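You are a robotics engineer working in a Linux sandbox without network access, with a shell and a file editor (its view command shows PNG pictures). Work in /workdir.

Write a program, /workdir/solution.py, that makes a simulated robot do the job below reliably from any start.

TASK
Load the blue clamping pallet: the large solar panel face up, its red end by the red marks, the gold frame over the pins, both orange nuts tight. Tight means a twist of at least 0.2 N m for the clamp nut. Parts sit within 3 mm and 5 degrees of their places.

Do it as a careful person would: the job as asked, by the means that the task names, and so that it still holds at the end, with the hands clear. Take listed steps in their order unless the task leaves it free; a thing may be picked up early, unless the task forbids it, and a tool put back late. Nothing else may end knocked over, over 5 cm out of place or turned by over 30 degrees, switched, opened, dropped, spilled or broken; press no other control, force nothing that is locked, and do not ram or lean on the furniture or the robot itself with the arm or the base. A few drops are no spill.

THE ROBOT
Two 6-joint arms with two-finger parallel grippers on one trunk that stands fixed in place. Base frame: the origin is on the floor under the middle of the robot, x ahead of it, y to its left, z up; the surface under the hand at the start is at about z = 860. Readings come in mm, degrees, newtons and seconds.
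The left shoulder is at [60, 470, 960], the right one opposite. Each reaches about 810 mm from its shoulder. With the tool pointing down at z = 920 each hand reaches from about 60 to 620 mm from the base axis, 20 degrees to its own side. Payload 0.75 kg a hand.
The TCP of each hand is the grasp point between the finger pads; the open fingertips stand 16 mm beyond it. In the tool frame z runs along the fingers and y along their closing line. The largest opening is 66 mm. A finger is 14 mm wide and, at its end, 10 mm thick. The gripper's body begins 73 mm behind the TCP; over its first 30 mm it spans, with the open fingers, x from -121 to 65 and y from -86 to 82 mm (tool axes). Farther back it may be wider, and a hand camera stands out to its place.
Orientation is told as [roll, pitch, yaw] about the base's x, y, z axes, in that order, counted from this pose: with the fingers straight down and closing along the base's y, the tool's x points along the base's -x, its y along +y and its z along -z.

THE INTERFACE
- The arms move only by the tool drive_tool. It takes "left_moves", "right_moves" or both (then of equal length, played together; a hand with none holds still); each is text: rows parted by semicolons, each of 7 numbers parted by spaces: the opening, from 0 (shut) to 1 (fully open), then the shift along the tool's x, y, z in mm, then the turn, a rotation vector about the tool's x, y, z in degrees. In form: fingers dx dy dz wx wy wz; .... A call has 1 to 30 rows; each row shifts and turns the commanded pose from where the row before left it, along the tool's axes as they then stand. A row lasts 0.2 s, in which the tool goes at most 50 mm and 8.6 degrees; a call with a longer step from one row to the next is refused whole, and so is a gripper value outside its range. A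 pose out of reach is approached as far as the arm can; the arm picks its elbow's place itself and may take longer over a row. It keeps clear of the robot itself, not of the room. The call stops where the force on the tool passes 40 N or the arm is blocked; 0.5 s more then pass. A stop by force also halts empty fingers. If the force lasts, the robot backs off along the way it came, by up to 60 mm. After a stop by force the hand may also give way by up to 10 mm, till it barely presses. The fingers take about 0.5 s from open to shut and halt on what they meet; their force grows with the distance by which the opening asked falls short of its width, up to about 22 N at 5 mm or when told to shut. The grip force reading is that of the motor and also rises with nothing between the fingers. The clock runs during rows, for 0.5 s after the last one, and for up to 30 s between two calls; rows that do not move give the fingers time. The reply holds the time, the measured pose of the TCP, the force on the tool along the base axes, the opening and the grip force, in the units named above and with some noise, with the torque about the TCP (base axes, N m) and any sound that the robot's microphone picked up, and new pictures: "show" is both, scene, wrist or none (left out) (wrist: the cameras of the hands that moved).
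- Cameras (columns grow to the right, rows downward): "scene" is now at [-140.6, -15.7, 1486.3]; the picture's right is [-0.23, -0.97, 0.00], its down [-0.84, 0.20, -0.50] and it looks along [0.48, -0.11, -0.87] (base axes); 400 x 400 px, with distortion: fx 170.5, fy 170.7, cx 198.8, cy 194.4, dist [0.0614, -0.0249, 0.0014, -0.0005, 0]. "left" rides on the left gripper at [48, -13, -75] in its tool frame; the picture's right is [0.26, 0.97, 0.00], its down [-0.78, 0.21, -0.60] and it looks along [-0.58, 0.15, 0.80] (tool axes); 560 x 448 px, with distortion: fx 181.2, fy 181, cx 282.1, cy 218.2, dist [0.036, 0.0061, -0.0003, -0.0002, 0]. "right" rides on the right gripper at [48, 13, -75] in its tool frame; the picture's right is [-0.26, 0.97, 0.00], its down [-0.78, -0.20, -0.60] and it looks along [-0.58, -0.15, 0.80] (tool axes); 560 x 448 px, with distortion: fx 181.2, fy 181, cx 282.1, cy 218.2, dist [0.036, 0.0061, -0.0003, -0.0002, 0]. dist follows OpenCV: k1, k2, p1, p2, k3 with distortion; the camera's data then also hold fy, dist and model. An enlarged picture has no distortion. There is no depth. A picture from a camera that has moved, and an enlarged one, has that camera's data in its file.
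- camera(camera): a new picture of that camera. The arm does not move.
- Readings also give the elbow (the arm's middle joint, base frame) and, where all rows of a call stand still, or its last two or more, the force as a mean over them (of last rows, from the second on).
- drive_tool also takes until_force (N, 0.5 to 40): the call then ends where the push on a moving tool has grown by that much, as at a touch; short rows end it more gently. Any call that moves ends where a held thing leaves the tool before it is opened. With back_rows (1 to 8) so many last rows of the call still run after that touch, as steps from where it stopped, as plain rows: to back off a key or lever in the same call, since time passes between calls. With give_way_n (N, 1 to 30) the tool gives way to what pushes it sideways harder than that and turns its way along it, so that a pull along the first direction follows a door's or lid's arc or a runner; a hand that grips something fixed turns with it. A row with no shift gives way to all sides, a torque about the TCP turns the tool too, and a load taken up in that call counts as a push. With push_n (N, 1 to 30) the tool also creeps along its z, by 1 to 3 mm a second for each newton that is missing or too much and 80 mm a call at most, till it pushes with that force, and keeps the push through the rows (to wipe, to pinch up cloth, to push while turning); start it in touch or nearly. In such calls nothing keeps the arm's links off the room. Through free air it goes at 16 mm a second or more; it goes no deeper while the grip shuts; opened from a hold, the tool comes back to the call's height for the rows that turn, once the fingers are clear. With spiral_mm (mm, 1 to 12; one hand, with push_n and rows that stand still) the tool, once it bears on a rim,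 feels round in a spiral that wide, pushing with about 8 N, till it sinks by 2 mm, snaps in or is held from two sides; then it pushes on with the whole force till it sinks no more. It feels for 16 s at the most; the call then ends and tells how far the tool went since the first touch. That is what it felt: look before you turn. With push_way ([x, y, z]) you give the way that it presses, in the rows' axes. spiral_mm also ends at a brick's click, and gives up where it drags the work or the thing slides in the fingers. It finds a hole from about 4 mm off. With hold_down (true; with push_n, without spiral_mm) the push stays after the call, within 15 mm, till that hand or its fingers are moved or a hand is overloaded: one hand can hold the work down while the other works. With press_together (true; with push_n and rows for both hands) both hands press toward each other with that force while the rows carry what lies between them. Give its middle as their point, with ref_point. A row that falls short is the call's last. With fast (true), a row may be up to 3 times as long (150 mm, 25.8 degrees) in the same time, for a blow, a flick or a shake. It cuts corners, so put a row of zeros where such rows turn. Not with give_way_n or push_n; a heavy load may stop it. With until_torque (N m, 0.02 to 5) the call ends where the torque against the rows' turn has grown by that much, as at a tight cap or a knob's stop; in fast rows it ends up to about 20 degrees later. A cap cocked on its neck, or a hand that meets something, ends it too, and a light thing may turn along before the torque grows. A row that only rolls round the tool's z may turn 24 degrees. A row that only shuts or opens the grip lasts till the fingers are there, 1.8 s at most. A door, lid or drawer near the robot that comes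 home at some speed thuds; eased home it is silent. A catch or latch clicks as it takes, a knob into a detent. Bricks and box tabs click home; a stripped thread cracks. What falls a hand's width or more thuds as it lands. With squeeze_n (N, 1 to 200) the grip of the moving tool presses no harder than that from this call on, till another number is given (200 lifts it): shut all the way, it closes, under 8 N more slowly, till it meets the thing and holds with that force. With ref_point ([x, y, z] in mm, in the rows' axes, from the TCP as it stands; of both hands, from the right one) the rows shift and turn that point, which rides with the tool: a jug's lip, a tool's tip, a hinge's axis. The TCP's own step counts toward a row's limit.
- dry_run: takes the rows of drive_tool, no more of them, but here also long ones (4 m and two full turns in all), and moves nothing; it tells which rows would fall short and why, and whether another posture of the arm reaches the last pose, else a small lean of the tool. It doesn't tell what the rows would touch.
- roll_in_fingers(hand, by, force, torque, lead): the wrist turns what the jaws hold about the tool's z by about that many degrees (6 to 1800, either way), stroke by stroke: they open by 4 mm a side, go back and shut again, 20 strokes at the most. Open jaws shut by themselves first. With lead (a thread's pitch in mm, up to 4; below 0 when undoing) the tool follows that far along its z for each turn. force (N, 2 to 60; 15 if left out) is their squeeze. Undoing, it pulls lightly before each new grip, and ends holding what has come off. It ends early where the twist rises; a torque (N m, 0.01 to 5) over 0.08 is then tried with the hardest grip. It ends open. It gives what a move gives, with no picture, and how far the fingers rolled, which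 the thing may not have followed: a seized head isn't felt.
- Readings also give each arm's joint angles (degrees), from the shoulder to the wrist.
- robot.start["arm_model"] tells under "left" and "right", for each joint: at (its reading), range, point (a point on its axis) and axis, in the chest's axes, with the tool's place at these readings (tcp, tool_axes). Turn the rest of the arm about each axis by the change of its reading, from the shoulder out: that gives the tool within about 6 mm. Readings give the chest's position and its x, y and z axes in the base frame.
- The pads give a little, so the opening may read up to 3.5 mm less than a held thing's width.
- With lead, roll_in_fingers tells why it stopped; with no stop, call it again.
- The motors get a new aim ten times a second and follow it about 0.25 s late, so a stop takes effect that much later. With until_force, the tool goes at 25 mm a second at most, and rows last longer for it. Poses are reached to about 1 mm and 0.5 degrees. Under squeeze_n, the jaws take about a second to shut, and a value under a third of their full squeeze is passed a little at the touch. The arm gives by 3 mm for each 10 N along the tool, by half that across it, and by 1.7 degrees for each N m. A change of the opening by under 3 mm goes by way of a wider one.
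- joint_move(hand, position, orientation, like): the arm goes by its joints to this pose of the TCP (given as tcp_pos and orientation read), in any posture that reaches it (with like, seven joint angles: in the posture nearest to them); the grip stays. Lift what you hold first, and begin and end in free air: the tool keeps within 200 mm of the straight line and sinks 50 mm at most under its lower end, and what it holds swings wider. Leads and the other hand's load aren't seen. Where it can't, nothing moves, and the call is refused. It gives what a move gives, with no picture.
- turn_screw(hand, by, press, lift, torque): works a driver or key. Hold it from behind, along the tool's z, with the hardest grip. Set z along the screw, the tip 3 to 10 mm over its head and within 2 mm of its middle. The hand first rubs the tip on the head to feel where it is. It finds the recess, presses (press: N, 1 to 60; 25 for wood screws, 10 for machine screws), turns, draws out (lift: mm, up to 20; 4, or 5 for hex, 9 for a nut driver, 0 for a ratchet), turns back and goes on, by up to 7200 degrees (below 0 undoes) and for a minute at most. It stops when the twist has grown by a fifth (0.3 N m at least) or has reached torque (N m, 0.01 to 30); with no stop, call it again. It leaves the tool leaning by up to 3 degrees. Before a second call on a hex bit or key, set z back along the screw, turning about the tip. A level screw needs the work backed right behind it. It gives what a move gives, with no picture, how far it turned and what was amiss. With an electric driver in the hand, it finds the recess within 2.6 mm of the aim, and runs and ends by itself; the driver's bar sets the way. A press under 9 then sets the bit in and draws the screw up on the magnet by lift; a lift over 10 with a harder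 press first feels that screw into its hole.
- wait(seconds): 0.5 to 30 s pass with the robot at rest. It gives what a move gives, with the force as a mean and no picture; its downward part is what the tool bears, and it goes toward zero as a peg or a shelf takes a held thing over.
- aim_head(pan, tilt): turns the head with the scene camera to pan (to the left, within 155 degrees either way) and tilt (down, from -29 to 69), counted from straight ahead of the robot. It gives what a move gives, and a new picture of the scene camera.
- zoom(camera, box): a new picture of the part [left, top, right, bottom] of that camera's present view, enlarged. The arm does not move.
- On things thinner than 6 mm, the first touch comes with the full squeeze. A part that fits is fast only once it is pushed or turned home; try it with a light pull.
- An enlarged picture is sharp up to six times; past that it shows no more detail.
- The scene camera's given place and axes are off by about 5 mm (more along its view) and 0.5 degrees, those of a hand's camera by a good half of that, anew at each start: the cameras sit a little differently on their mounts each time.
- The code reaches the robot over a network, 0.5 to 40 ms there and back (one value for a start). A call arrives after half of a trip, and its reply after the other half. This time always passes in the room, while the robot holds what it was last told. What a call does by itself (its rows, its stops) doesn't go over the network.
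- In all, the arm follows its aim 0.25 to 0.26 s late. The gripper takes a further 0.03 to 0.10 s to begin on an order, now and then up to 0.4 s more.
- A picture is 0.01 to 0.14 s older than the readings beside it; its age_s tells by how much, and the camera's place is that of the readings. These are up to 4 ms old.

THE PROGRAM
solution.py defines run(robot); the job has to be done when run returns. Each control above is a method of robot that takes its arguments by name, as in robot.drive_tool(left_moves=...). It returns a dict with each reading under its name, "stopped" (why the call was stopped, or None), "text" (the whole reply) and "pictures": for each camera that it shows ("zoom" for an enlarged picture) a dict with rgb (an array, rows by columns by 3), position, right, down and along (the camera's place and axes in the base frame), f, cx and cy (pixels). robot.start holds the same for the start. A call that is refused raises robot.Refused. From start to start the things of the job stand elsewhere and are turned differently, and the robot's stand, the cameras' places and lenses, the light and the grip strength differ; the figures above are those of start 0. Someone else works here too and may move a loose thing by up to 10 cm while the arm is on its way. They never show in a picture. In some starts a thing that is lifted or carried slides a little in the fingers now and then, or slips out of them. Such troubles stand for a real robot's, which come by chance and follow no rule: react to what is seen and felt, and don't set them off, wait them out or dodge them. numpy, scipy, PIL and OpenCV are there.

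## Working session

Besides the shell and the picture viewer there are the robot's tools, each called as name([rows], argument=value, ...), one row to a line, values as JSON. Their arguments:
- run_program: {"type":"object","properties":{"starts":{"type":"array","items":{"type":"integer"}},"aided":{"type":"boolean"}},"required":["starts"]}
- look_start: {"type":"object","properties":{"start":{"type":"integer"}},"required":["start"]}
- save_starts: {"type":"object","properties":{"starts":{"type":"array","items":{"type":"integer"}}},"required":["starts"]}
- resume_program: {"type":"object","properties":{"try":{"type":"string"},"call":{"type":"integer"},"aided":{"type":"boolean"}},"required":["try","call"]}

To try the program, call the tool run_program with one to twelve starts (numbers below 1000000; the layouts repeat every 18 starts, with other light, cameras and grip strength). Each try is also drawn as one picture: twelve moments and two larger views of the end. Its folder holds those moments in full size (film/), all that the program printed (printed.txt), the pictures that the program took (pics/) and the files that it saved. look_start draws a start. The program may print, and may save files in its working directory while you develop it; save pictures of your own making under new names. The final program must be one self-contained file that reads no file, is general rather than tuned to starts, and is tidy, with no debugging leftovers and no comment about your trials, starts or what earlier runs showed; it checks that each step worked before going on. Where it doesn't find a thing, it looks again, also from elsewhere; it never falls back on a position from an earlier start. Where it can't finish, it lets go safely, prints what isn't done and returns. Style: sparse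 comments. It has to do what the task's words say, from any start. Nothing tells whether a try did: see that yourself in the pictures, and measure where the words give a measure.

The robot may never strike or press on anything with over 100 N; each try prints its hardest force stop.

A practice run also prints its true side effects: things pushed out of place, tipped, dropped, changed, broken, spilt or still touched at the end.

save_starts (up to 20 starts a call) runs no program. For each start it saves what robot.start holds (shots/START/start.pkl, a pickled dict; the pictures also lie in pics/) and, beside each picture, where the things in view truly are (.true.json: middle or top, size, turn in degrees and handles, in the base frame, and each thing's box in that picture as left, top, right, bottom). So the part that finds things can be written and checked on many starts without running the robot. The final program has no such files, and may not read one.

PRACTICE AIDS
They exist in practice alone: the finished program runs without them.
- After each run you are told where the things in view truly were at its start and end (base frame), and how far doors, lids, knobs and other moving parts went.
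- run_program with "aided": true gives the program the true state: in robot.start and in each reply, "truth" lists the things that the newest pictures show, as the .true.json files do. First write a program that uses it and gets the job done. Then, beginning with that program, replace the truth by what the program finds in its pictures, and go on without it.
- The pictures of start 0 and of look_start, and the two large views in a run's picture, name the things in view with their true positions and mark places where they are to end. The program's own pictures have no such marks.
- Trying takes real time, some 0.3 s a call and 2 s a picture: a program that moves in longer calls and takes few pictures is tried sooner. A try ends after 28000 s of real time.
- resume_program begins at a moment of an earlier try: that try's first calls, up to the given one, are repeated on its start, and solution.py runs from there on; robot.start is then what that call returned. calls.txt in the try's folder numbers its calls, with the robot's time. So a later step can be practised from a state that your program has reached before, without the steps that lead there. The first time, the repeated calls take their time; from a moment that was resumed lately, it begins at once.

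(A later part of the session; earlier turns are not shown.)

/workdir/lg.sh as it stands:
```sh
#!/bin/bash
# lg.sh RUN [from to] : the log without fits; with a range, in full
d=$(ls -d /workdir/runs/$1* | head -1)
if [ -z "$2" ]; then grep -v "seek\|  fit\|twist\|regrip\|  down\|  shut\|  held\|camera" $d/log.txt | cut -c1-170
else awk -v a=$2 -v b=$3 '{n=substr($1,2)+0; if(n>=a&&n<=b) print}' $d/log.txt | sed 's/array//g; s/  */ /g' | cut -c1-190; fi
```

run_program(starts=[5,18,31], aided=true)

```text
start 5: the program ran to its end; ended at 1157 s after 1107 calls; force stops 0; side effects: none; picture: runs/040_start5/film.png
truly, at the start (base frame, mm): clamping pallet middle [332.0, 39.0, 878.0], turned -114.0 degrees; large solar panel middle [338.0, -197.0, 869.0], turned 114.0 degrees; clamp frame middle [425.0, 211.0, 864.0], turned 174.0 degrees; clamp nut middle [287.0, 230.0, 867.0], turned 169.0 degrees; clamp nut middle [333.0, 290.0, 867.0], turned 87.0 degrees; belt switch middle [575.0, 255.0, 924.0], turned to 50.0 degrees (shut 0.0, open 100.0); stopper switch middle [575.0, 200.0, 924.0], turned to 0.0 degrees (shut 0.0, open 90.0); clamp switch middle [575.0, 145.0, 924.0], turned to 0.0 degrees (shut 0.0, open 90.0); ribbed parts board middle [393.0, -202.0, 867.0], turned -78.0 degrees; emergency stop button middle [575.0, -30.0, 939.0], slid to 0.0 (shut 0.0, open 8.0); reset button middle [575.0, 90.0, 917.0], slid to -0.0 (shut 0.0, open 4.0); main switch middle [575.0, 35.0, 923.0], turned to 90.0 degrees (shut 0.0, open 90.0); wiping sponge middle [550.0, -122.0, 871.0]; ink pad middle [553.0, -200.0, 865.0], turned -90.0 degrees; rubber stamp middle [555.0, -262.0, 890.0], turned -2.0 degrees; test button middle [771.0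, 215.0, 905.0], slid to -0.0 (shut 0.0, open 4.0)
truly, at the end (base frame, mm): clamping pallet middle [358.0, -102.0, 878.0], turned 69.0 degrees; large solar panel middle [359.0, -102.0, 880.0], turned 70.0 degrees; clamp frame middle [358.0, -102.0, 885.0], turned 70.0 degrees; clamp nut middle [380.0, -45.0, 896.0], turned -105.0 degrees; clamp nut middle [337.0, -159.0, 896.0], turned 65.0 degrees; ribbed parts board middle [466.0, -219.0, 867.0], turned -90.0 degrees; belt switch middle [575.0, 255.0, 924.0], turned to 50.0 degrees (shut 0.0, open 100.0); rubber stamp middle [555.0, -262.0, 890.0], turned -2.0 degrees; stopper switch middle [575.0, 200.0, 924.0], turned to 0.0 degrees (shut 0.0, open 90.0); ink pad middle [553.0, -200.0, 865.0], turned -90.0 degrees; clamp switch middle [575.0, 145.0, 924.0], turned to 0.0 degrees (shut 0.0, open 90.0)
truly, parts that move: belt switch turns from 0 (shut) to 100 (open) degrees: 50 at the start, 50 to 50 on the way, 50 at the end; stopper switch turns from 0 (shut) to 90 (open) degrees: 0 at the start, 0 to 0 on the way, 0 at the end; clamp switch turns from 0 (shut) to 90 (open) degrees: 0 at the start, 0 to 0 on the way, 0 at the end; emergency stop button slides from 0 (shut) to 8 (open) mm: 0 at the start, 0 to 0 on the way, 0 at the end; reset button slides from 0 (shut) to 4 (open) mm: -0 at the start, -0 to -0 on the way, -0 at the end; main switch turns from 0 (shut) to 90 (open) degrees: 90 at the start, 90 to 90 on the way, 90 at the end; test button slides from 0 (shut) to 4 (open) mm: -0 at the start, -0 to -0 on the way, -0 at the end; supplies cupboard door turns from 0 (shut) to 110 (open) degrees: 0 at the start, 0 to 0 on the way, 0 at the end
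12 troubles: #190 pallet is not where it was | #526 nut is not where it was | #569 pallet is not where it was | #613 pallet is not where it was || Not done: nut, nut. Last trouble: the right arm was stopped: stopped in row 1 (right hand)

start 18: the program ran to its end; ended at 1417 s after 1343 calls; force stops 0; side effects: none; picture: runs/040_start18/film.png
truly, at the start (base frame, mm): clamping pallet middle [358.0, -75.0, 878.0], turned 7.0 degrees; large solar panel middle [311.0, -206.0, 875.0], turned -82.0 degrees; clamp frame middle [420.0, 52.0, 864.0], turned -8.0 degrees; clamp nut middle [450.0, 145.0, 867.0], turned 6.0 degrees; clamp nut middle [434.0, 196.0, 867.0], turned -55.0 degrees; ribbed parts board middle [338.0, -259.0, 867.0], turned -92.0 degrees; emergency stop button middle [575.0, -130.0, 939.0], slid to 0.0 (shut 0.0, open 8.0); wiping sponge middle [550.0, -222.0, 871.0]; main switch middle [575.0, -65.0, 923.0], turned to 90.0 degrees (shut 0.0, open 90.0); ink pad middle [553.0, -300.0, 865.0], turned -90.0 degrees; stopper switch middle [575.0, 100.0, 924.0], turned to 0.0 degrees (shut 0.0, open 90.0); reset button middle [575.0, -10.0, 917.0], slid to -0.0 (shut 0.0, open 4.0); belt switch middle [575.0, 155.0, 924.0], turned to 50.0 degrees (shut 0.0, open 100.0); clamp switch middle [575.0, 45.0, 924.0], turned to 0.0 degrees (shut 0.0, open 90.0); rubber stamp middle [555.0, -362.0, 890.0], turned -2.0 degrees; antistatic brush middle [692.0, -222.0, 869.0], turned 10.0 degrees
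truly, at the end (base frame, mm): clamping pallet middle [312.0, 70.0, 878.0], turned -132.0 degrees; large solar panel middle [312.0, 70.0, 879.0], turned -132.0 degrees; clamp frame middle [312.0, 70.0, 885.0], turned -132.0 degrees; clamp nut middle [271.0, 25.0, 896.0], turned -74.0 degrees; clamp nut middle [353.0, 115.0, 896.0], turned -28.0 degrees; ribbed parts board middle [339.0, -258.0, 867.0], turned -92.0 degrees; rubber stamp middle [555.0, -362.0, 890.0], turned -2.0 degrees; ink pad middle [553.0, -300.0, 865.0], turned -90.0 degrees; wiping sponge middle [550.0, -222.0, 871.0]; belt switch middle [575.0, 155.0, 924.0], turned to 50.0 degrees (shut 0.0, open 100.0); emergency stop button middle [575.0, -130.0, 939.0], slid to 0.0 (shut 0.0, open 8.0); pass bin middle [680.0, -315.0, 877.0], turned -90.0 degrees
truly, parts that move: emergency stop button slides from 0 (shut) to 8 (open) mm: 0 at the start, 0 to 0 on the way, 0 at the end; main switch turns from 0 (shut) to 90 (open) degrees: 90 at the start, 90 to 90 on the way, 90 at the end; stopper switch turns from 0 (shut) to 90 (open) degrees: 0 at the start, 0 to 0 on the way, 0 at the end; reset button slides from 0 (shut) to 4 (open) mm: -0 at the start, -0 to -0 on the way, -0 at the end; belt switch turns from 0 (shut) to 100 (open) degrees: 50 at the start, 50 to 50 on the way, 50 at the end; clamp switch turns from 0 (shut) to 90 (open) degrees: 0 at the start, 0 to 0 on the way, 0 at the end; supplies cupboard door turns from 0 (shut) to 110 (open) degrees: 0 at the start, 0 to 0 on the way, 0 at the end; test button slides from 0 (shut) to 4 (open) mm: -0 at the start, -0 to -0 on the way, -0 at the end
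12 troubles: #517 left arm was stopped: stopped in row 1 (left hand): the | #666 left arm was stopped: stopped in row 1 (left hand): the | #733 left arm was stopped: stopped in row 1 (left hand): the | #795 left arm was stopped: stopped in row 1 (left hand): the || Not done: nut. Last trouble: the left arm was stopped: stopped in row 1 (left hand): the h

start 31: the program ran to its end; ended at 405 s after 406 calls; force stops 0; side effects: none; picture: runs/040_start31/film.png
truly, at the start (base frame, mm): clamping pallet middle [373.0, -23.0, 878.0], turned -39.0 degrees; large solar panel middle [379.0, -253.0, 875.0], turned -50.0 degrees; clamp frame middle [369.0, 163.0, 864.0], turned 166.0 degrees; clamp nut middle [354.0, 253.0, 867.0], turned -78.0 degrees; clamp nut middle [446.0, 257.0, 867.0], turned -7.0 degrees; ribbed parts board middle [394.0, -236.0, 867.0], turned -85.0 degrees; emergency stop button middle [575.0, -80.0, 939.0], slid to 0.0 (shut 0.0, open 8.0); belt switch middle [575.0, 205.0, 924.0], turned to 50.0 degrees (shut 0.0, open 100.0); stopper switch middle [575.0, 150.0, 924.0], turned to 0.0 degrees (shut 0.0, open 90.0); main switch middle [575.0, -15.0, 923.0], turned to 90.0 degrees (shut 0.0, open 90.0); clamp switch middle [575.0, 95.0, 924.0], turned to 0.0 degrees (shut 0.0, open 90.0); wiping sponge middle [550.0, -172.0, 871.0]; reset button middle [575.0, 40.0, 917.0], slid to -0.0 (shut 0.0, open 4.0); ink pad middle [553.0, -250.0, 865.0], turned -90.0 degrees; rubber stamp middle [555.0, -312.0, 890.0], turned -2.0 degrees
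truly, at the end (base frame, mm): clamping pallet middle [353.0, 69.0, 878.0], turned 37.0 degrees; large solar panel middle [353.0, 69.0, 879.0], turned 37.0 degrees; clamp frame middle [353.0, 69.0, 885.0], turned 37.0 degrees; clamp nut middle [401.0, 105.0, 897.0], turned 24.0 degrees; clamp nut middle [533.0, 282.0, 867.0], turned -11.0 degrees; ribbed parts board middle [394.0, -236.0, 867.0], turned -85.0 degrees; rubber stamp middle [555.0, -312.0, 890.0], turned -2.0 degrees; ink pad middle [553.0, -250.0, 865.0], turned -90.0 degrees; belt switch middle [575.0, 205.0, 924.0], turned to 50.0 degrees (shut 0.0, open 100.0); wiping sponge middle [550.0, -172.0, 871.0]; stopper switch middle [575.0, 150.0, 924.0], turned to 0.0 degrees (shut 0.0, open 90.0)
truly, parts that move: emergency stop button slides from 0 (shut) to 8 (open) mm: 0 at the start, 0 to 0 on the way, 0 at the end; belt switch turns from 0 (shut) to 100 (open) degrees: 50 at the start, 50 to 50 on the way, 50 at the end; stopper switch turns from 0 (shut) to 90 (open) degrees: 0 at the start, 0 to 0 on the way, 0 at the end; main switch turns from 0 (shut) to 90 (open) degrees: 90 at the start, 90 to 90 on the way, 90 at the end; clamp switch turns from 0 (shut) to 90 (open) degrees: 0 at the start, 0 to 0 on the way, 0 at the end; reset button slides from 0 (shut) to 4 (open) mm: -0 at the start, -0 to -0 on the way, -0 at the end; test button slides from 0 (shut) to 4 (open) mm: -0 at the start, -0 to -0 on the way, -0 at the end
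12 troubles: #270 nut is not where it was | #286 nut cannot be found | #298 nut cannot be found | #310 nut cannot be found || Not done: nut, nut. Last trouble: the nut cannot be found.
```

```bash
cd /workdir && ./lg.sh 040_start18 | sed -n '1,400p' | grep -v "nut at\|  off" | head -70; grep TROUBLE runs/040_start18/log.txt | head -3 | cut -c1-400
```

```text
#10 front 232.0
#16 USE right [-0.01  0.32 -0.52 -0.51  1.28 -2.77] [0.31 0.43 0.63 0.18 0.33 0.46] [356.56 -72.28  -0.13   7.91  -0.36   0.36]
#20 TAKE panel right 106 [-8.    0.   -3.05 -7.    0.    0.  ]
#42   stands 0.3
#62   SEATED panel [ 0.53  0.5   0.61 -0.1   0.23 -0.02]
#62 PLAN frame [ 93.39 127.1 ]
#62 SHIFT pallet right 0 [356.59 -71.99   8.03] [327.   -37.62  -6.97]
#62 TAKE pallet right 0 [-35.   0.  12.   0.   0.   0.]
#95 USE left [-0.01 -0.35  0.25 -1.95  0.23  2.26] [0.31 0.45 0.76 0.19 0.4  0.45] [319.31 -46.32  -0.11  -8.72   0.02   0.48]
#95 TAKE frame left 14 [  0.     0.     2.72   0.   -10.     0.  ]
#137   SEATED frame [ 0.35 -0.93  0.91  0.45  0.07  0.01]
#137 PLAN nut [13.87 47.96]
#137 SHIFT pallet left 0 [320.46 -44.86  -9.23] [347.    52.38  35.77]
#137 TAKE pallet left 0 [-35.   0.  12.   0.   0.   0.]
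#165 TAKE nut left 21 [   0.    0.    5.   -0.   -0. -150.]
#280 TAKE nut left 21 [   0.    0.    5.   -0.   -0. -150.]
#383 USE right [-0.02  0.19 -0.43 -0.58  1.76 -2.66] [0.32 0.33 0.56 0.14 0.27 0.45] [352.1   53.62  -0.1   37.04  -0.11  -0.12]
#395   BRACE right 20.7 [ 7.08  5.03  3.19  2.91 -1.27 -0.78] [ 2.6  2.9 -0.2]
#396 TAKE nut left 6 [ 0.  0.  5.  0.  0. 60.]
#431 TIGHT 0.01 0.0 0.04
#453 TIGHT 0.01 0.1 0.04
#472 TIGHT 0.02 0.5 0.04
#491 TIGHT 0.05 0.0 0.04
#516 TIGHT 0.36 24.0 0.04
#517 stopped left stopped in row 1 (left hand): the held thing left the tool; the commanded pose is now the measured one [405.08  93.37 912.23] [-1.9  2.6  0.2]
#517 TROUBLE the left arm was stopped: stopped in row 1 (left hand): the held thing left the tool; the commanded pose is now the measured one
#529 USE left [-0.01 -1.16  1.55 -2.08  0.05  2.64] [0.32 0.28 0.43 0.13 0.25 0.43] [ 434.25  163.18    0.59 -129.28   -0.79   -0.54]
#533 USE right [-0.03  0.11 -0.3  -0.51  1.85 -2.69] [0.32 0.3  0.54 0.13 0.25 0.45] [ 442.43  168.12   -0.14 -127.71   -0.55   -0.29]
#550   BRACE right 23.7 [ 2.79 -2.39  1.41 -0.47  0.07 -0.43] [ 2.6  0.9 -0.7]
#551 TAKE nut left 12 [  0.   0.   5.   0.   0. 120.]
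#589 TIGHT 0.05 0.0 0.04
#611 TIGHT 0.12 0.0 0.04
#644 TIGHT 0.29 0.0 0.04
#666 stopped left stopped in row 1 (left hand): the held thing left the tool; the commanded pose is now the measured one [470.3  214.82 909.2 ] [-2.   0.1 -0.2]
#666 TROUBLE the left arm was stopped: stopped in row 1 (left hand): the held thing left the tool; the commanded pose is now the measured one
#678 USE left [-0.01 -1.01  1.23 -2.05  0.28  2.59] [0.33 0.27 0.4  0.13 0.23 0.44] [ 415.27  162.61   -0.09 -124.69   -0.11    0.43]
#682 USE right [-0.03  0.06 -0.26 -0.52  1.86 -2.68] [0.33 0.3  0.54 0.13 0.25 0.45] [ 422.34  168.78   -0.01 -122.55    0.01   -0.17]
#694   BRACE right 23.6 [-0.62  2.48  4.1   0.35 -0.21 -0.21] [-2.  -2.9  0.5]
#695 TAKE nut left 15 [  0.   0.   5.   0.   0. 150.]
#733 stopped left stopped in row 1 (left hand): the held thing left the tool; the commanded pose is now the measured one [455.05 219.01 911.13] [-2.7  1.8 -1.5]
#733 TROUBLE the left arm was stopped: stopped in row 1 (left hand): the held thing left the tool; the commanded pose is now the measured one
#745 USE left [-0.01 -0.94  1.09 -2.02  0.4   2.57] [0.33 0.27 0.38 0.13 0.22 0.44] [ 405.98  154.66    0.02 -124.23   -0.05    0.35]
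#749 USE right [-0.03  0.04 -0.22 -0.52  1.88 -2.67] [0.33 0.3  0.54 0.13 0.26 0.45] [ 413.1   159.29    0.52 -122.23   -0.02   -0.2 ]
#762   BRACE right 23.8 [-0.94  0.23 -0.22 -0.    0.24 -0.42] [1.9 1.3 0.6]
#763 TAKE nut left 12 [  0.   0.   5.   0.   0. 120.]
#795 stopped left stopped in row 1 (left hand): the held thing left the tool; the commanded pose is now the measured one [440.45 209.51 909.49] [ 1.4 -0.4  0.5]
#795 TROUBLE the left arm was stopped: stopped in row 1 (left hand): the held thing left the tool; the commanded pose is now the measured one
#807 USE left [-0.01 -0.92  1.01 -2.    0.47  2.55] [0.33 0.27 0.38 0.13 0.21 0.44] [ 395.7   141.79   -0.2  -126.35    0.1     0.19]
#811 USE right [-0.03 -0.04 -0.2  -0.54  1.88 -2.66] [0.33 0.3  0.54 0.13 0.26 0.45] [ 402.94  145.27   -0.08 -124.47   -0.01   -0.15]
#823   BRACE right 24.0 [-0.15  0.03 -0.23  0.12 -0.08 -0.25] [0.4 3.7 0.6]
#824 TAKE nut left 9 [ 0.  0.  5.  0.  0. 90.]
#861 stopped left stopped in row 1 (left hand): the held thing left the tool; the commanded pose is now the measured one [436.38 193.81 916.47] [-0.2  0.1  0. ]
#861 TROUBLE the left arm was stopped: stopped in row 1 (left hand): the held thing left the tool; the commanded pose is now the measured one
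#873 USE left [-0.02 -0.89  0.96 -1.97  0.54  2.54] [0.34 0.27 0.38 0.12 0.2  0.44] [ 385.71  129.42    0.07 -127.44    0.02    0.32]
#877 USE right [-0.03 -0.08 -0.2  -0.54  1.89 -2.66] [0.34 0.29 0.54 0.12 0.26 0.46] [ 392.84  133.29   -0.17 -125.48   -0.04   -0.04]
#889   BRACE right 23.8 [ 0.95  0.47  2.88  0.43 -0.18 -0.44] [1.9 3.2 0.2]
#890 TAKE nut left 9 [ 0.  0.  5.  0.  0. 90.]
#927 stopped left stopped in row 1 (left hand): the held thing left the tool; the commanded pose is now the measured one [429.4  184.5  910.13] [ 1.2 -0.2  0.3]
#927 TROUBLE the left arm was stopped: stopped in row 1 (left hand): the held thing left the tool; the commanded pose is now the measured one
#939 USE left [-0.02 -0.88  0.92 -1.96  0.59  2.53] [0.34 0.27 0.38 0.12 0.19 0.45] [ 376.41  122.72    0.07 -129.67    0.      0.19]
#943 USE right [-0.03 -0.03 -0.16 -0.53  1.9  -2.66] [0.34 0.29 0.54 0.12 0.26 0.46] [ 383.29  125.19    0.73 -127.76   -0.05   -0.  ]
#958   BRACE right 23.9 [ 0.2   0.26 -0.38 -0.15 -0.06 -0.37] [1.3 3.3 0.5]
#959 TAKE nut left 9 [ 0.  0.  5.  0.  0. 90.]
#995 stopped left stopped in row 1 (left hand): the held thing left the tool; the commanded pose is now the measured one [417.08 173.99 908.46] [ 1.5 -1.5  0.5]
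#995 TROUBLE the left arm was stopped: stopped in row 1 (left hand): the held thing left the tool; the commanded pose is now the measured one
#1007 USE left [-0.02 -0.9   0.86 -1.95  0.62  2.53] [0.35 0.27 0.38 0.12 0.19 0.45] [ 364.23  112.32   -0.04 -130.93    0.05    0.18]
#1011 USE right [-0.03 -0.05 -0.17 -0.52  1.91 -2.66] [0.35 0.29 0.54 0.12 0.27 0.46] [ 371.76  114.54   -0.05 -129.01   -0.1     0.  ]
#1022   BRACE right 23.5 [ 0.24 -0.64 -0.95  0.1  -0.08 -0.42] [ 2.2  0.8 -0.2]
#1023 TAKE nut left 9 [ 0.  0.  5.  0.  0. 90.]
#1060 stopped left stopped in row 1 (left hand): the held thing left the tool; the commanded pose is now the measured one [407.06 163.   909.64] [ 1.7 -1.4  0.3]
#517 TROUBLE the left arm was stopped: stopped in row 1 (left hand): the held thing left the tool; the commanded pose is now the measured one
#666 TROUBLE the left arm was stopped: stopped in row 1 (left hand): the held thing left the tool; the commanded pose is now the measured one
#733 TROUBLE the left arm was stopped: stopped in row 1 (left hand): the held thing left the tool; the commanded pose is now the measured one
```

View /workdir/runs/040_start18/film.png

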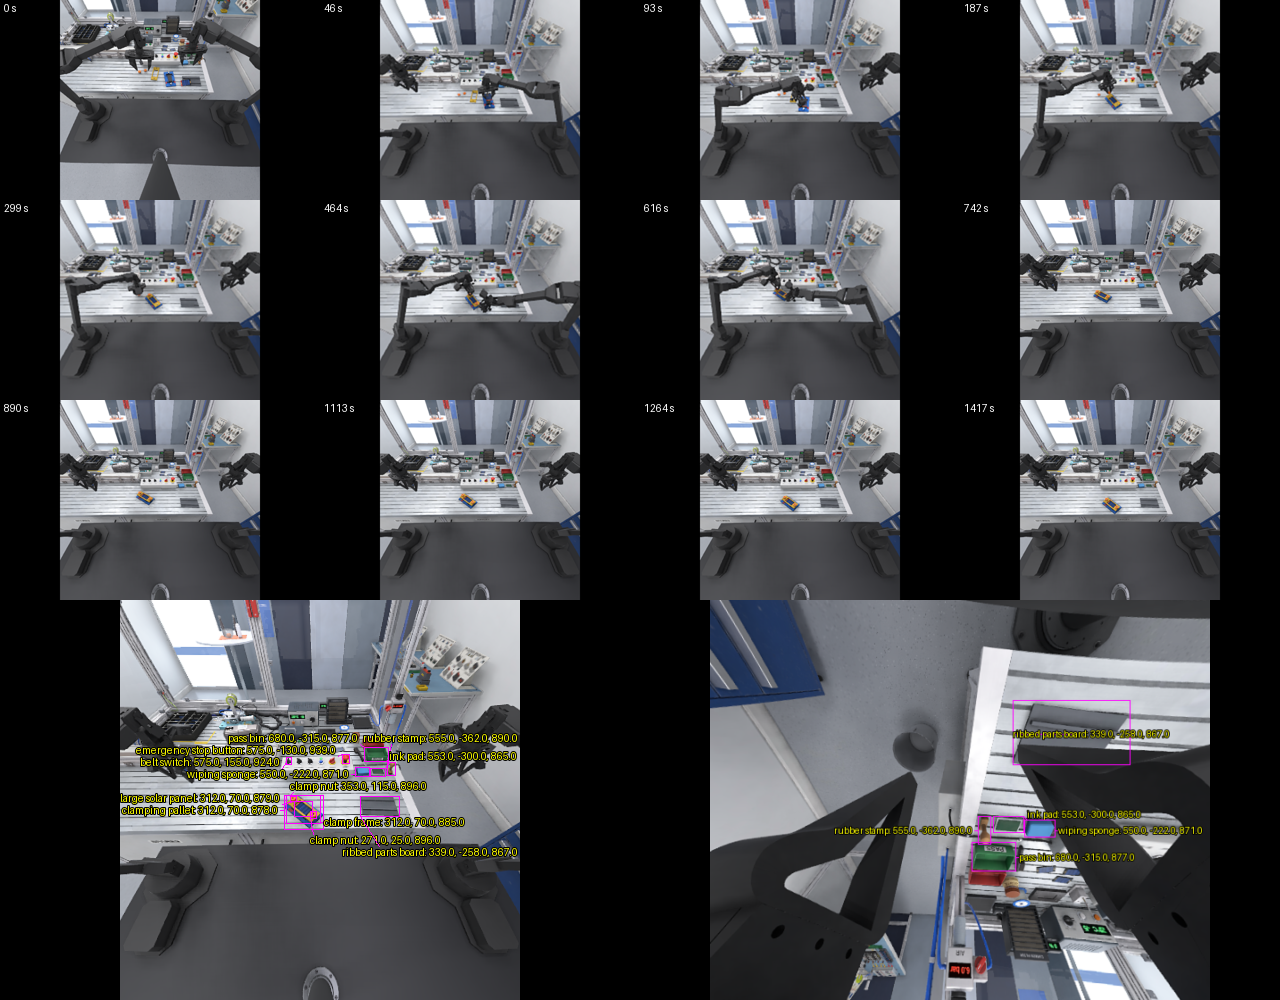

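```bash
cd /workdir && ./lg.sh 040_start18 383 520 | grep -v "seek\|fit" | cut -c1-130 | awk 'NR<14 || NR>48'; ./lg.sh 040_start18 612 666 | grep -v "seek\|fit" | cut -c1-130
```

```text
#383 USE right [-0.02 0.19 -0.43 -0.58 1.76 -2.66] [0.32 0.33 0.56 0.14 0.27 0.45] [352.1 53.62 -0.1 37.04 -0.11 -0.12]
#395 BRACE right 20.7 [ 7.08 5.03 3.19 2.91 -1.27 -0.78] [ 2.6 2.9 -0.2]
#396 TAKE nut left 6 [ 0. 0. 5. 0. 0. 60.]
#409 down [-0.66 -0.31 -0.12 -0. 0.16 -0.14] [ 5.7 -6.4 1.5]
#411 shut 23.4 [-2.4 1.8 0.1] [-1.87 -1.83 -0.12 -0.27 0.32 -0.07]
#419 regrip [-0.87 -0.95 -0.92 0.09 0.19 0.41]
#422 twist -141 T -0.02 e 0.6 w 24.2 tip 6.7 (897.0, 62.0) (897.0, 2.0)
#423 twist -121 T -0.02 e 0.8 w 24.2 tip 6.7 (897.0, 42.0) (897.0, 2.0)
#424 twist -101 T -0.03 e 0.7 w 24.2 tip 6.2 (897.0, 22.0) (897.0, 2.0)
#425 twist -81 T 0.01 e 0.9 w 24.2 tip 6.2 (897.0, 3.0) (897.0, 2.0)
#426 twist -61 T -0.02 e 0.9 w 24.2 tip 6.2 (897.0, -18.0) (898.0, 1.0)
#427 twist -41 T -0.00 e 0.5 w 24.2 tip 6.2 (897.0, -39.0) (897.0, 1.0)
#428 twist -21 T -0.01 e 0.8 w 24.2 tip 6.2 (897.0, -58.0) (897.0, 1.0)
#488 twist -21 T 0.04 e 1.0 w 23.9 tip 7.2 (896.0, 85.0) (898.0, 2.0)
#489 twist -1 T 0.06 e 0.8 w 23.9 tip 6.3 (896.0, 85.0) (898.0, 2.0)
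#490 twist 19 T 0.00 e 0.7 w 23.9 tip 6.3 (896.0, 84.0) (898.0, 2.0)
#491 twist 34 T 0.05 e 0.6 w 23.9 tip 6.3 (896.0, 83.0) (898.0, 1.0)
#491 TIGHT 0.05 0.0 0.04
#500 regrip [-0.7 -0.53 -0.95 0.08 0.05 0.1 ]
#503 twist -141 T 0.05 e 0.8 w 23.5 tip 5.9 (896.0, 80.0) (897.0, 2.0)
#504 twist -121 T 0.06 e 1.1 w 23.5 tip 5.9 (896.0, 79.0) (898.0, 2.0)
#505 twist -101 T 0.09 e 0.8 w 23.5 tip 6.4 (896.0, 79.0) (898.0, 2.0)
#506 twist -81 T 0.09 e 0.9 w 23.5 tip 8.0 (898.0, 79.0) (898.0, 2.0)
#507 twist -61 T 0.10 e 0.9 w 23.5 tip 8.0 (898.0, 78.0) (898.0, 1.0)
#508 twist -42 T 0.22 e 1.7 w 23.5 tip 8.0 (898.0, 72.0) (898.0, 2.0)
#509 twist -35 T 0.27 e 1.3 w 23.5 tip 8.0 (898.0, 67.0) (898.0, 2.0)
#510 twist -30 T 0.33 e 1.8 w 23.7 tip 8.0 (897.0, 63.0) (898.0, 2.0)
#511 twist -24 T 0.38 e 1.7 w 23.7 tip 8.0 (897.0, 58.0) (899.0, 1.0)
#512 twist -18 T 0.37 e 1.9 w 23.9 tip 8.0 (897.0, 57.0) (899.0, 2.0)
#513 twist -12 T 0.24 e 1.6 w 24.0 tip 8.0 (897.0, 56.0) (898.0, 1.0)
#514 twist -5 T 0.08 e 0.7 w 23.9 tip 8.0 (897.0, 56.0) (898.0, 1.0)
#515 twist 15 T -0.07 e 0.8 w 22.5 tip 7.1 (897.0, 56.0) (898.0, 2.0)
#516 twist 34 T -0.02 e 0.7 w 0.0 tip 8.0 (896.0, 56.0) (897.0, 2.0)
#516 TIGHT 0.36 24.0 0.04
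#517 stopped left stopped in row 1 (left hand): the held thing left the tool; the commanded pose is now the measured one [405.08 9
#517 TROUBLE the left arm was stopped: stopped in row 1 (left hand): the held thing left the tool; the commanded pose is now the m
#617 regrip [-0.02 0.63 0.16 -0.04 -0.03 -0. ]
#620 twist -142 T 0.11 e 1.2 w 23.4 tip 5.8 (896.0, 56.0) (896.0, -47.0)
#621 twist -121 T 0.20 e 0.8 w 23.4 tip 5.8 (896.0, 57.0) (896.0, -66.0)
#622 twist -115 T 0.17 e 1.0 w 23.4 tip 5.8 (896.0, 57.0) (896.0, -72.0)
#623 twist -109 T 0.12 e 0.9 w 23.4 tip 5.8 (896.0, 57.0) (896.0, -78.0)
#624 twist -90 T 0.20 e 1.5 w 23.4 tip 5.3 (896.0, 57.0) (896.0, -97.0)
#625 twist -83 T 0.18 e 1.1 w 23.4 tip 5.3 (896.0, 57.0) (896.0, -104.0)
#626 twist -78 T 0.20 e 1.2 w 23.4 tip 5.3 (896.0, 57.0) (896.0, -110.0)
#627 twist -71 T 0.20 e 1.0 w 23.4 tip 5.3 (896.0, 57.0) (896.0, -116.0)
#628 twist -65 T 0.20 e 1.1 w 23.4 tip 5.3 (896.0, 57.0) (896.0, -122.0)
#629 twist -59 T 0.20 e 1.0 w 23.4 tip 4.8 (896.0, 57.0) (896.0, -128.0)
#630 twist -53 T 0.17 e 0.9 w 23.4 tip 4.8 (896.0, 57.0) (896.0, -134.0)
#631 twist -48 T 0.26 e 1.2 w 23.4 tip 4.8 (896.0, 57.0) (896.0, -139.0)
#632 twist -41 T 0.25 e 0.9 w 23.4 tip 4.8 (896.0, 57.0) (896.0, -145.0)
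#633 twist -35 T 0.20 e 0.9 w 23.4 tip 4.8 (896.0, 57.0) (896.0, -151.0)
#634 twist -30 T 0.21 e 1.2 w 23.4 tip 4.8 (896.0, 57.0) (896.0, -157.0)
#635 twist -24 T 0.24 e 1.2 w 23.4 tip 4.8 (896.0, 57.0) (896.0, -163.0)
#636 twist -17 T 0.17 e 1.1 w 23.4 tip 5.7 (896.0, 56.0) (896.0, -170.0)
#637 twist -12 T 0.23 e 1.2 w 23.4 tip 4.8 (896.0, 57.0) (896.0, -175.0)
#638 twist -5 T 0.28 e 1.1 w 23.4 tip 4.8 (896.0, 57.0) (896.0, 179.0)
#639 twist 1 T 0.21 e 0.9 w 23.4 tip 4.8 (896.0, 57.0) (896.0, 173.0)
#640 twist 7 T 0.25 e 1.0 w 23.4 tip 4.8 (896.0, 57.0) (896.0, 167.0)
#641 twist 12 T 0.28 e 1.2 w 23.4 tip 4.8 (896.0, 57.0) (896.0, 162.0)
#642 twist 18 T 0.26 e 1.2 w 23.4 tip 4.8 (896.0, 57.0) (896.0, 156.0)
#643 twist 25 T 0.31 e 1.1 w 23.4 tip 4.8 (896.0, 57.0) (896.0, 150.0)
#644 twist 31 T 0.30 e 1.1 w 23.4 tip 4.8 (896.0, 57.0) (896.0, 144.0)
#644 TIGHT 0.29 0.0 0.04
#650 regrip [ 0.22 0.06 0.57 -0.09 -0.47 0. ]
#653 twist -142 T 0.23 e 1.4 w 23.7 tip 5.4 (896.0, 57.0) (896.0, 134.0)
#654 twist -136 T 0.31 e 1.3 w 23.6 tip 5.4 (896.0, 57.0) (896.0, 129.0)
#655 twist -130 T 0.26 e 1.4 w 23.6 tip 5.4 (896.0, 57.0) (896.0, 123.0)
#656 twist -124 T 0.27 e 1.3 w 23.6 tip 5.4 (896.0, 57.0) (896.0, 117.0)
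#657 twist -118 T 0.30 e 1.2 w 23.6 tip 5.4 (896.0, 57.0) (896.0, 112.0)
#658 twist -112 T 0.26 e 1.0 w 23.6 tip 5.4 (896.0, 57.0) (896.0, 106.0)
#659 twist -106 T 0.41 e 1.4 w 23.9 tip 5.4 (896.0, 57.0) (896.0, 105.0)
#660 twist -100 T 0.34 e 1.5 w 24.0 tip 5.4 (896.0, 57.0) (896.0, 105.0)
#661 twist -94 T 0.22 e 1.4 w 24.1 tip 5.4 (896.0, 57.0) (896.0, 105.0)
#662 twist -88 T 0.06 e 0.9 w 23.7 tip 5.4 (896.0, 57.0) (896.0, 105.0)
#663 twist -69 T 0.37 e 2.1 w 23.8 tip 5.4 (896.0, 57.0) (896.0, 105.0)
#664 twist -62 T 0.15 e 1.1 w 23.3 tip 5.4 (896.0, 57.0) (896.0, 105.0)
#665 twist -42 T 0.09 e 1.2 w 20.9 tip 5.4 (896.0, 57.0) (896.0, 105.0)
#666 stopped left stopped in row 1 (left hand): the held thing left the tool; the commanded pose is now the measured one [470.3 21
#666 TROUBLE the left arm was stopped: stopped in row 1 (left hand): the held thing left the tool; the commanded pose is now the m
```

```bash
cd /workdir && cat tt.py jl.py; python3 tt.py 040_start18 383 520 "clamping pallet" | awk '{k=$0; sub(/^[0-9]+ [a-z_]+ /,"",k); if(k!=p) print; p=k}' | head -70
```

```text
import pickle,glob,sys
c=pickle.load(open(glob.glob('runs/%s*/calls.pkl'%sys.argv[1])[0],'rb'))
for i in range(int(sys.argv[2]),int(sys.argv[3])+1):
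    n,k,r=c[i]
    t=[(x['centre'],x['yaw'],x['tilt'],x['foot_top_z']) for x in r.get('truth',[]) if x['name'] in sys.argv[4:]]
    h='left' if 'left_moves' in k else 'right' if 'right_moves' in k else None
    print(i,n,r.get('clock'),h and (r[h+'_tcp_pos'],r[h+'_width']),t)
exec(open('dv.py').read())
def jq(r,h):
    s=-SIDE[h];return np.array(r[h+"_joint angles"])[[0,1,3,4,5,6]]*(s,1,1,s,1,s)-(0,0,90,0,0,0)
def track(run):
    c=calls(run);aim={h:forward(h,jq(c[0][2],h)) for h in SIDE};q={h:jq(c[0][2],h) for h in SIDE};cq=dict(q);out=[]
    for i,(n,k,r) in enumerate(c):
        if n=='joint_move':
            h=k['hand'];aim[h]=upright(*k['position'],0);q[h]=jq(r,h);cq[h]=q[h]
        if n!='drive_tool': continue
        for h in SIDE:
            if h+'_moves' in k:
                for row in k[h+'_moves'].split(';'): aim[h]=aim[h]@twist(np.array(row.split(),float)[1:])
                q1=jq(r,h)
                if r['stopped']: aim[h]=forward(h,q1)
                c1=joints_for(h,aim[h]);c1=q1+wrap(c1-q1)
                out.append((i,h,q1,q1-q[h],c1-q1,c1-cq[h],np.array(r[h+'_ft_force']),r));q[h]=q1;cq[h]=c1
    return out
if __name__=='__main__':
    np.set_printoptions(formatter={'float':lambda x:'%5.1f'%x})
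    for i,h,q,dq,e,dc,f,r in track(sys.argv[1]):
        if int(sys.argv[2])<=i<=int(sys.argv[3]): print(i,h[0],'dc',np.clip(dc,-9.9,9.9),'dq',np.clip(dq,-9.9,9.9),'e',e,'f',f,'p',forward(h,q)[:3,3],r[h+'_width'])
383 zoom None None [([355.0, 53.0, 878.0], 37.0, 0, [860.0, 896.0])]
384 drive_tool 401.7 ([295.1, 6.5, 953.3], 66.1) [([355.0, 53.0, 878.0], 37.0, 0, [860.0, 896.0])]
385 zoom None None [([355.0, 53.0, 878.0], 37.0, 0, [860.0, 896.0])]
386 drive_tool 403.6 ([296.0, 6.3, 946.6], 66.1) [([355.0, 53.0, 878.0], 37.0, 0, [860.0, 896.0])]
387 drive_tool 404.4 ([298.4, 7.4, 941.1], 66.1) [([355.0, 53.0, 878.0], 37.0, 0, [860.0, 896.0])]
388 drive_tool 405.1 ([295.8, 6.6, 937.2], 66.1) [([355.0, 53.0, 878.0], 37.0, 0, [860.0, 896.0])]
389 drive_tool 405.8 ([295.7, 9.2, 935.3], 66.1) [([355.0, 53.0, 878.0], 37.0, 0, [860.0, 896.0])]
390 drive_tool 406.6 ([293.8, 7.6, 934.0], 66.1) [([355.0, 53.0, 878.0], 37.0, 0, [860.0, 896.0])]
391 zoom None None [([355.0, 53.0, 878.0], 37.0, 0, [860.0, 896.0])]
392 drive_tool 407.9 ([292.7, 6.4, 920.6], 66.1) [([355.0, 53.0, 878.0], 37.0, 0, [860.0, 896.0])]
393 drive_tool 408.8 ([293.7, 1.8, 910.5], 66.1) [([355.0, 53.0, 878.0], 37.0, 0, [860.0, 896.0])]
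394 drive_tool 409.5 ([291.0, 3.4, 909.2], 66.1) [([355.0, 53.0, 878.0], 37.0, 0, [860.0, 896.0])]
395 drive_tool 411.0 ([291.5, 3.1, 909.3], 20.7) [([352.0, 55.0, 878.0], 35.0, 0, [860.0, 896.0])]
396 drive_tool 412.1 ([291.0, 3.0, 909.1], 25.1) [([352.0, 55.0, 878.0], 35.0, 0, [860.0, 896.0])]
397 drive_tool 416.3 ([403.2, 85.3, 925.9], 37.8) [([352.0, 55.0, 878.0], 35.0, 0, [860.0, 896.0])]
398 zoom None None [([352.0, 55.0, 878.0], 35.0, 0, [860.0, 896.0])]
400 drive_tool 417.4 ([402.0, 84.6, 920.0], 37.8) [([352.0, 55.0, 878.0], 35.0, 0, [860.0, 896.0])]
401 zoom None None [([352.0, 55.0, 878.0], 35.0, 0, [860.0, 896.0])]
402 drive_tool 418.2 ([401.5, 85.9, 916.8], 37.8) [([352.0, 55.0, 878.0], 35.0, 0, [860.0, 896.0])]
403 drive_tool 419.1 ([400.4, 87.0, 911.5], 37.8) [([352.0, 55.0, 878.0], 35.0, 0, [860.0, 896.0])]
404 drive_tool 419.8 ([400.7, 87.5, 912.5], 37.8) [([352.0, 55.0, 878.0], 35.0, 0, [860.0, 896.0])]
405 drive_tool 420.6 ([401.7, 88.0, 914.4], 37.8) [([352.0, 55.0, 878.0], 35.0, 0, [860.0, 896.0])]
406 drive_tool 421.4 ([403.6, 88.4, 911.4], 37.8) [([352.0, 55.0, 878.0], 35.0, 0, [860.0, 896.0])]
407 drive_tool 422.1 ([403.8, 86.5, 911.6], 37.8) [([352.0, 55.0, 878.0], 35.0, 0, [860.0, 896.0])]
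408 drive_tool 422.8 ([403.7, 86.4, 910.1], 37.8) [([352.0, 55.0, 878.0], 35.0, 0, [860.0, 896.0])]
409 drive_tool 423.6 ([403.1, 88.4, 907.7], 37.8) [([352.0, 55.0, 878.0], 35.0, 0, [860.0, 896.0])]
410 drive_tool 424.3 ([404.0, 87.7, 907.5], 37.8) [([352.0, 55.0, 878.0], 35.0, 0, [860.0, 896.0])]
411 drive_tool 425.6 ([403.7, 87.5, 907.6], 23.4) [([354.0, 55.0, 878.0], 34.0, 0, [860.0, 896.0])]
412 zoom None None [([354.0, 55.0, 878.0], 34.0, 0, [860.0, 896.0])]
413 drive_tool 426.4 ([403.8, 87.5, 907.7], 23.4) [([354.0, 55.0, 878.0], 34.0, 0, [860.0, 896.0])]
414 drive_tool 427.7 ([404.4, 89.9, 908.2], 38.7) [([354.0, 55.0, 878.0], 34.0, 0, [860.0, 896.0])]
415 drive_tool 428.7 ([404.2, 90.2, 908.4], 38.7) [([354.0, 55.0, 878.0], 34.0, 0, [860.0, 896.0])]
416 drive_tool 429.4 ([404.1, 90.4, 908.5], 38.7) [([354.0, 55.0, 878.0], 34.0, 0, [860.0, 896.0])]
417 drive_tool 430.3 ([405.2, 89.6, 909.9], 38.7) [([354.0, 55.0, 878.0], 34.0, 0, [860.0, 896.0])]
418 zoom None None [([354.0, 55.0, 878.0], 34.0, 0, [860.0, 896.0])]
419 drive_tool 431.1 ([404.3, 86.9, 911.5], 38.7) [([354.0, 55.0, 878.0], 34.0, 0, [860.0, 896.0])]
420 drive_tool 431.9 ([405.0, 87.8, 911.4], 38.7) [([354.0, 55.0, 878.0], 34.0, 0, [860.0, 896.0])]
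421 drive_tool 433.2 ([404.7, 87.6, 911.4], 24.2) [([355.0, 56.0, 878.0], 34.0, 0, [860.0, 896.0])]
422 drive_tool 433.9 ([404.9, 87.8, 911.4], 24.2) [([355.0, 56.0, 878.0], 34.0, 0, [860.0, 896.0])]
423 drive_tool 434.6 ([405.1, 87.9, 911.4], 24.2) [([355.0, 56.0, 878.0], 34.0, 0, [860.0, 896.0])]
424 drive_tool 435.4 ([405.2, 87.9, 911.4], 24.2) [([355.0, 56.0, 878.0], 34.0, 0, [860.0, 896.0])]
425 drive_tool 436.1 ([405.2, 87.8, 911.4], 24.2) [([355.0, 56.0, 878.0], 34.0, 0, [860.0, 896.0])]
426 drive_tool 436.8 ([405.2, 87.7, 911.4], 24.2) [([354.0, 56.0, 878.0], 35.0, 0, [860.0, 896.0])]
427 drive_tool 437.6 ([405.1, 87.6, 911.3], 24.2) [([354.0, 56.0, 878.0], 35.0, 0, [860.0, 896.0])]
428 drive_tool 438.4 ([405.1, 87.8, 911.2], 24.2) [([355.0, 57.0, 878.0], 35.0, 0, [860.0, 896.0])]
429 drive_tool 439.1 ([405.0, 88.0, 911.1], 24.2) [([355.0, 57.0, 878.0], 35.0, 0, [860.0, 896.0])]
430 drive_tool 439.8 ([405.0, 88.3, 911.1], 24.2) [([355.0, 57.0, 878.0], 35.0, 0, [860.0, 896.0])]
431 drive_tool 440.6 ([405.1, 88.3, 911.1], 24.2) [([355.0, 57.0, 878.0], 35.0, 0, [860.0, 896.0])]
432 drive_tool 441.3 ([405.1, 88.3, 911.1], 24.2) [([355.0, 57.0, 878.0], 35.0, 0, [860.0, 896.0])]
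433 drive_tool 442.4 ([406.0, 88.5, 912.3], 38.0) [([355.0, 57.0, 878.0], 35.0, 0, [860.0, 896.0])]
434 drive_tool 444.9 ([406.4, 88.8, 912.6], 38.0) [([355.0, 57.0, 878.0], 35.0, 0, [860.0, 896.0])]
435 drive_tool 445.7 ([406.4, 88.8, 912.6], 38.0) [([355.0, 57.0, 878.0], 35.0, 0, [860.0, 896.0])]
436 drive_tool 446.4 ([406.4, 88.7, 912.6], 38.0) [([355.0, 57.0, 878.0], 35.0, 0, [860.0, 896.0])]
437 zoom None None [([355.0, 57.0, 878.0], 35.0, 0, [860.0, 896.0])]
438 drive_tool 447.3 ([407.4, 89.5, 911.2], 38.0) [([355.0, 57.0, 878.0], 35.0, 0, [860.0, 896.0])]
439 drive_tool 448.0 ([404.6, 89.5, 907.0], 38.0) [([355.0, 57.0, 878.0], 35.0, 0, [860.0, 896.0])]
440 drive_tool 448.9 ([403.4, 88.5, 907.8], 38.0) [([355.0, 57.0, 878.0], 35.0, 0, [860.0, 896.0])]
441 drive_tool 449.8 ([405.4, 88.6, 910.6], 38.0) [([355.0, 57.0, 878.0], 35.0, 0, [860.0, 896.0])]
442 drive_tool 450.5 ([406.4, 89.4, 910.9], 38.0) [([355.0, 57.0, 878.0], 35.0, 0, [860.0, 896.0])]
443 drive_tool 451.8 ([406.2, 89.1, 911.0], 23.6) [([356.0, 58.0, 878.0], 34.0, 0, [860.0, 896.0])]
444 drive_tool 452.5 ([406.4, 89.2, 911.0], 23.6) [([356.0, 58.0, 878.0], 34.0, 0, [860.0, 896.0])]
445 drive_tool 453.3 ([406.5, 89.3, 911.0], 23.6) [([356.0, 58.0, 878.0], 34.0, 0, [860.0, 896.0])]
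446 drive_tool 454.1 ([406.6, 89.2, 911.0], 23.6) [([356.0, 58.0, 878.0], 35.0, 0, [860.0, 896.0])]
447 drive_tool 454.8 ([406.7, 89.2, 911.0], 23.6) [([356.0, 58.0, 878.0], 35.0, 0, [860.0, 896.0])]
448 drive_tool 455.6 ([406.8, 89.0, 910.9], 23.6) [([356.0, 58.0, 878.0], 35.0, 0, [860.0, 896.0])]
449 drive_tool 456.3 ([406.8, 89.0, 910.8], 23.6) [([356.0, 58.0, 878.0], 35.0, 0, [860.0, 896.0])]
450 drive_tool 457.0 ([406.7, 89.0, 910.7], 23.5) [([356.0, 59.0, 878.0], 35.0, 0, [860.0, 896.0])]
451 drive_tool 457.7 ([406.7, 89.0, 910.7], 23.5) [([356.0, 59.0, 878.0], 35.0, 0, [860.0, 896.0])]
452 drive_tool 458.6 ([406.6, 89.0, 910.6], 23.5) [([357.0, 59.0, 878.0], 35.0, 0, [860.0, 896.0])]
453 drive_tool 459.3 ([406.8, 89.1, 910.7], 23.5) [([357.0, 59.0, 878.0], 34.0, 0, [860.0, 896.0])]
```

```bash
cd /workdir && python3 tt.py 040_start18 454 520 "clamping pallet" | sed 's/drive_tool//' | awk 'NR%3==0' | cut -c1-130; python3 show.py 040_start18 2>&1 | head -5; cat show.py
```

```text
456  463.9 ([408.6, 90.5, 911.1], 37.5) [([357.0, 60.0, 878.0], 34.0, 0, [860.0, 896.0])]
459 zoom None None [([357.0, 60.0, 878.0], 34.0, 0, [860.0, 896.0])]
462  468.2 ([409.1, 91.6, 909.8], 24.1) [([358.0, 60.0, 878.0], 34.0, 0, [860.0, 896.0])]
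465  470.4 ([409.7, 91.9, 909.7], 24.1) [([358.0, 61.0, 878.0], 34.0, 0, [860.0, 896.0])]
468  472.5 ([409.6, 91.7, 909.6], 24.1) [([358.0, 61.0, 878.0], 34.0, 0, [860.0, 896.0])]
471  474.9 ([409.3, 91.6, 909.5], 24.1) [([358.0, 61.0, 878.0], 34.0, 0, [860.0, 896.0])]
474  477.7 ([410.1, 92.8, 910.8], 37.7) [([358.0, 62.0, 878.0], 34.0, 0, [860.0, 896.0])]
477  481.7 ([411.4, 92.7, 910.7], 37.7) [([358.0, 62.0, 878.0], 34.0, 0, [860.0, 896.0])]
480  483.2 ([411.0, 93.6, 909.1], 37.7) [([358.0, 62.0, 878.0], 34.0, 0, [860.0, 896.0])]
483  486.1 ([410.9, 93.1, 909.9], 23.9) [([360.0, 63.0, 878.0], 34.0, 0, [860.0, 897.0])]
486  488.2 ([410.8, 93.1, 909.9], 23.9) [([359.0, 63.0, 879.0], 34.0, 1, [860.0, 897.0])]
489  490.4 ([411.1, 93.3, 909.9], 23.9) [([351.0, 86.0, 878.0], 11.0, 0, [860.0, 897.0])]
492  492.6 ([410.9, 93.5, 909.6], 23.9) [([354.0, 122.0, 879.0], -22.0, 1, [860.0, 897.0])]
495  497.2 ([411.1, 94.7, 910.0], 37.8) [([354.0, 122.0, 878.0], -22.0, 0, [860.0, 896.0])]
498  498.7 ([410.7, 94.4, 907.7], 37.8) [([354.0, 122.0, 878.0], -22.0, 0, [860.0, 896.0])]
501  500.9 ([412.2, 97.2, 908.6], 37.8) [([354.0, 122.0, 878.0], -22.0, 0, [860.0, 896.0])]
504  503.7 ([411.5, 96.2, 909.3], 23.5) [([375.0, 149.0, 878.0], -54.0, 0, [860.0, 896.0])]
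507  505.9 ([411.8, 98.5, 911.7], 23.5) [([433.0, 157.0, 879.0], -112.0, 1, [860.0, 899.0])]
510  508.1 ([412.8, 96.3, 910.7], 23.7) [([443.0, 152.0, 879.0], -124.0, 1, [860.0, 899.0])]
513  510.2 ([412.5, 96.5, 910.5], 24.0) [([443.0, 154.0, 879.0], -125.0, 1, [860.0, 899.0])]
516  512.4 ([411.7, 95.1, 910.4], 0.0) [([446.0, 168.0, 878.0], -128.0, 0, [860.0, 896.0])]
519  515.4 ([412.3, 95.3, 911.5], 38.2) [([446.0, 168.0, 878.0], -128.0, 0, [860.0, 896.0])]
Traceback (most recent call last):
  File "/workdir/show.py", line 7, in <module>
    mont(ims,'/workdir/tmp/a.png',min(3,len(ims)) if len(ims)!=4 else 2)
    ~~~~^^^^^^^^^^^^^^^^^^^^^^^^^^^^^^^^^^^^^^^^^^^^^^^^^^^^^^^^^^^^^^^^
  File "/workdir/mont.py", line 5, in mont
exec(open('/workdir/dv.py').read())
vs=views(sys.argv[1]);raw='raw' in sys.argv
ims=[]
for k in [int(a) for a in sys.argv[2:] if a!='raw']:
    v=vs[k];im=up(v.pic['rgb'][...,::-1] if raw else draw(v,[(eval(n),T,h) for n,T,h in v.d['fits']]))
    cv2.putText(im,str(k),(5,20),0,.7,(0,0,255),2);ims.append(im)
mont(ims,'/workdir/tmp/a.png',min(3,len(ims)) if len(ims)!=4 else 2)
```

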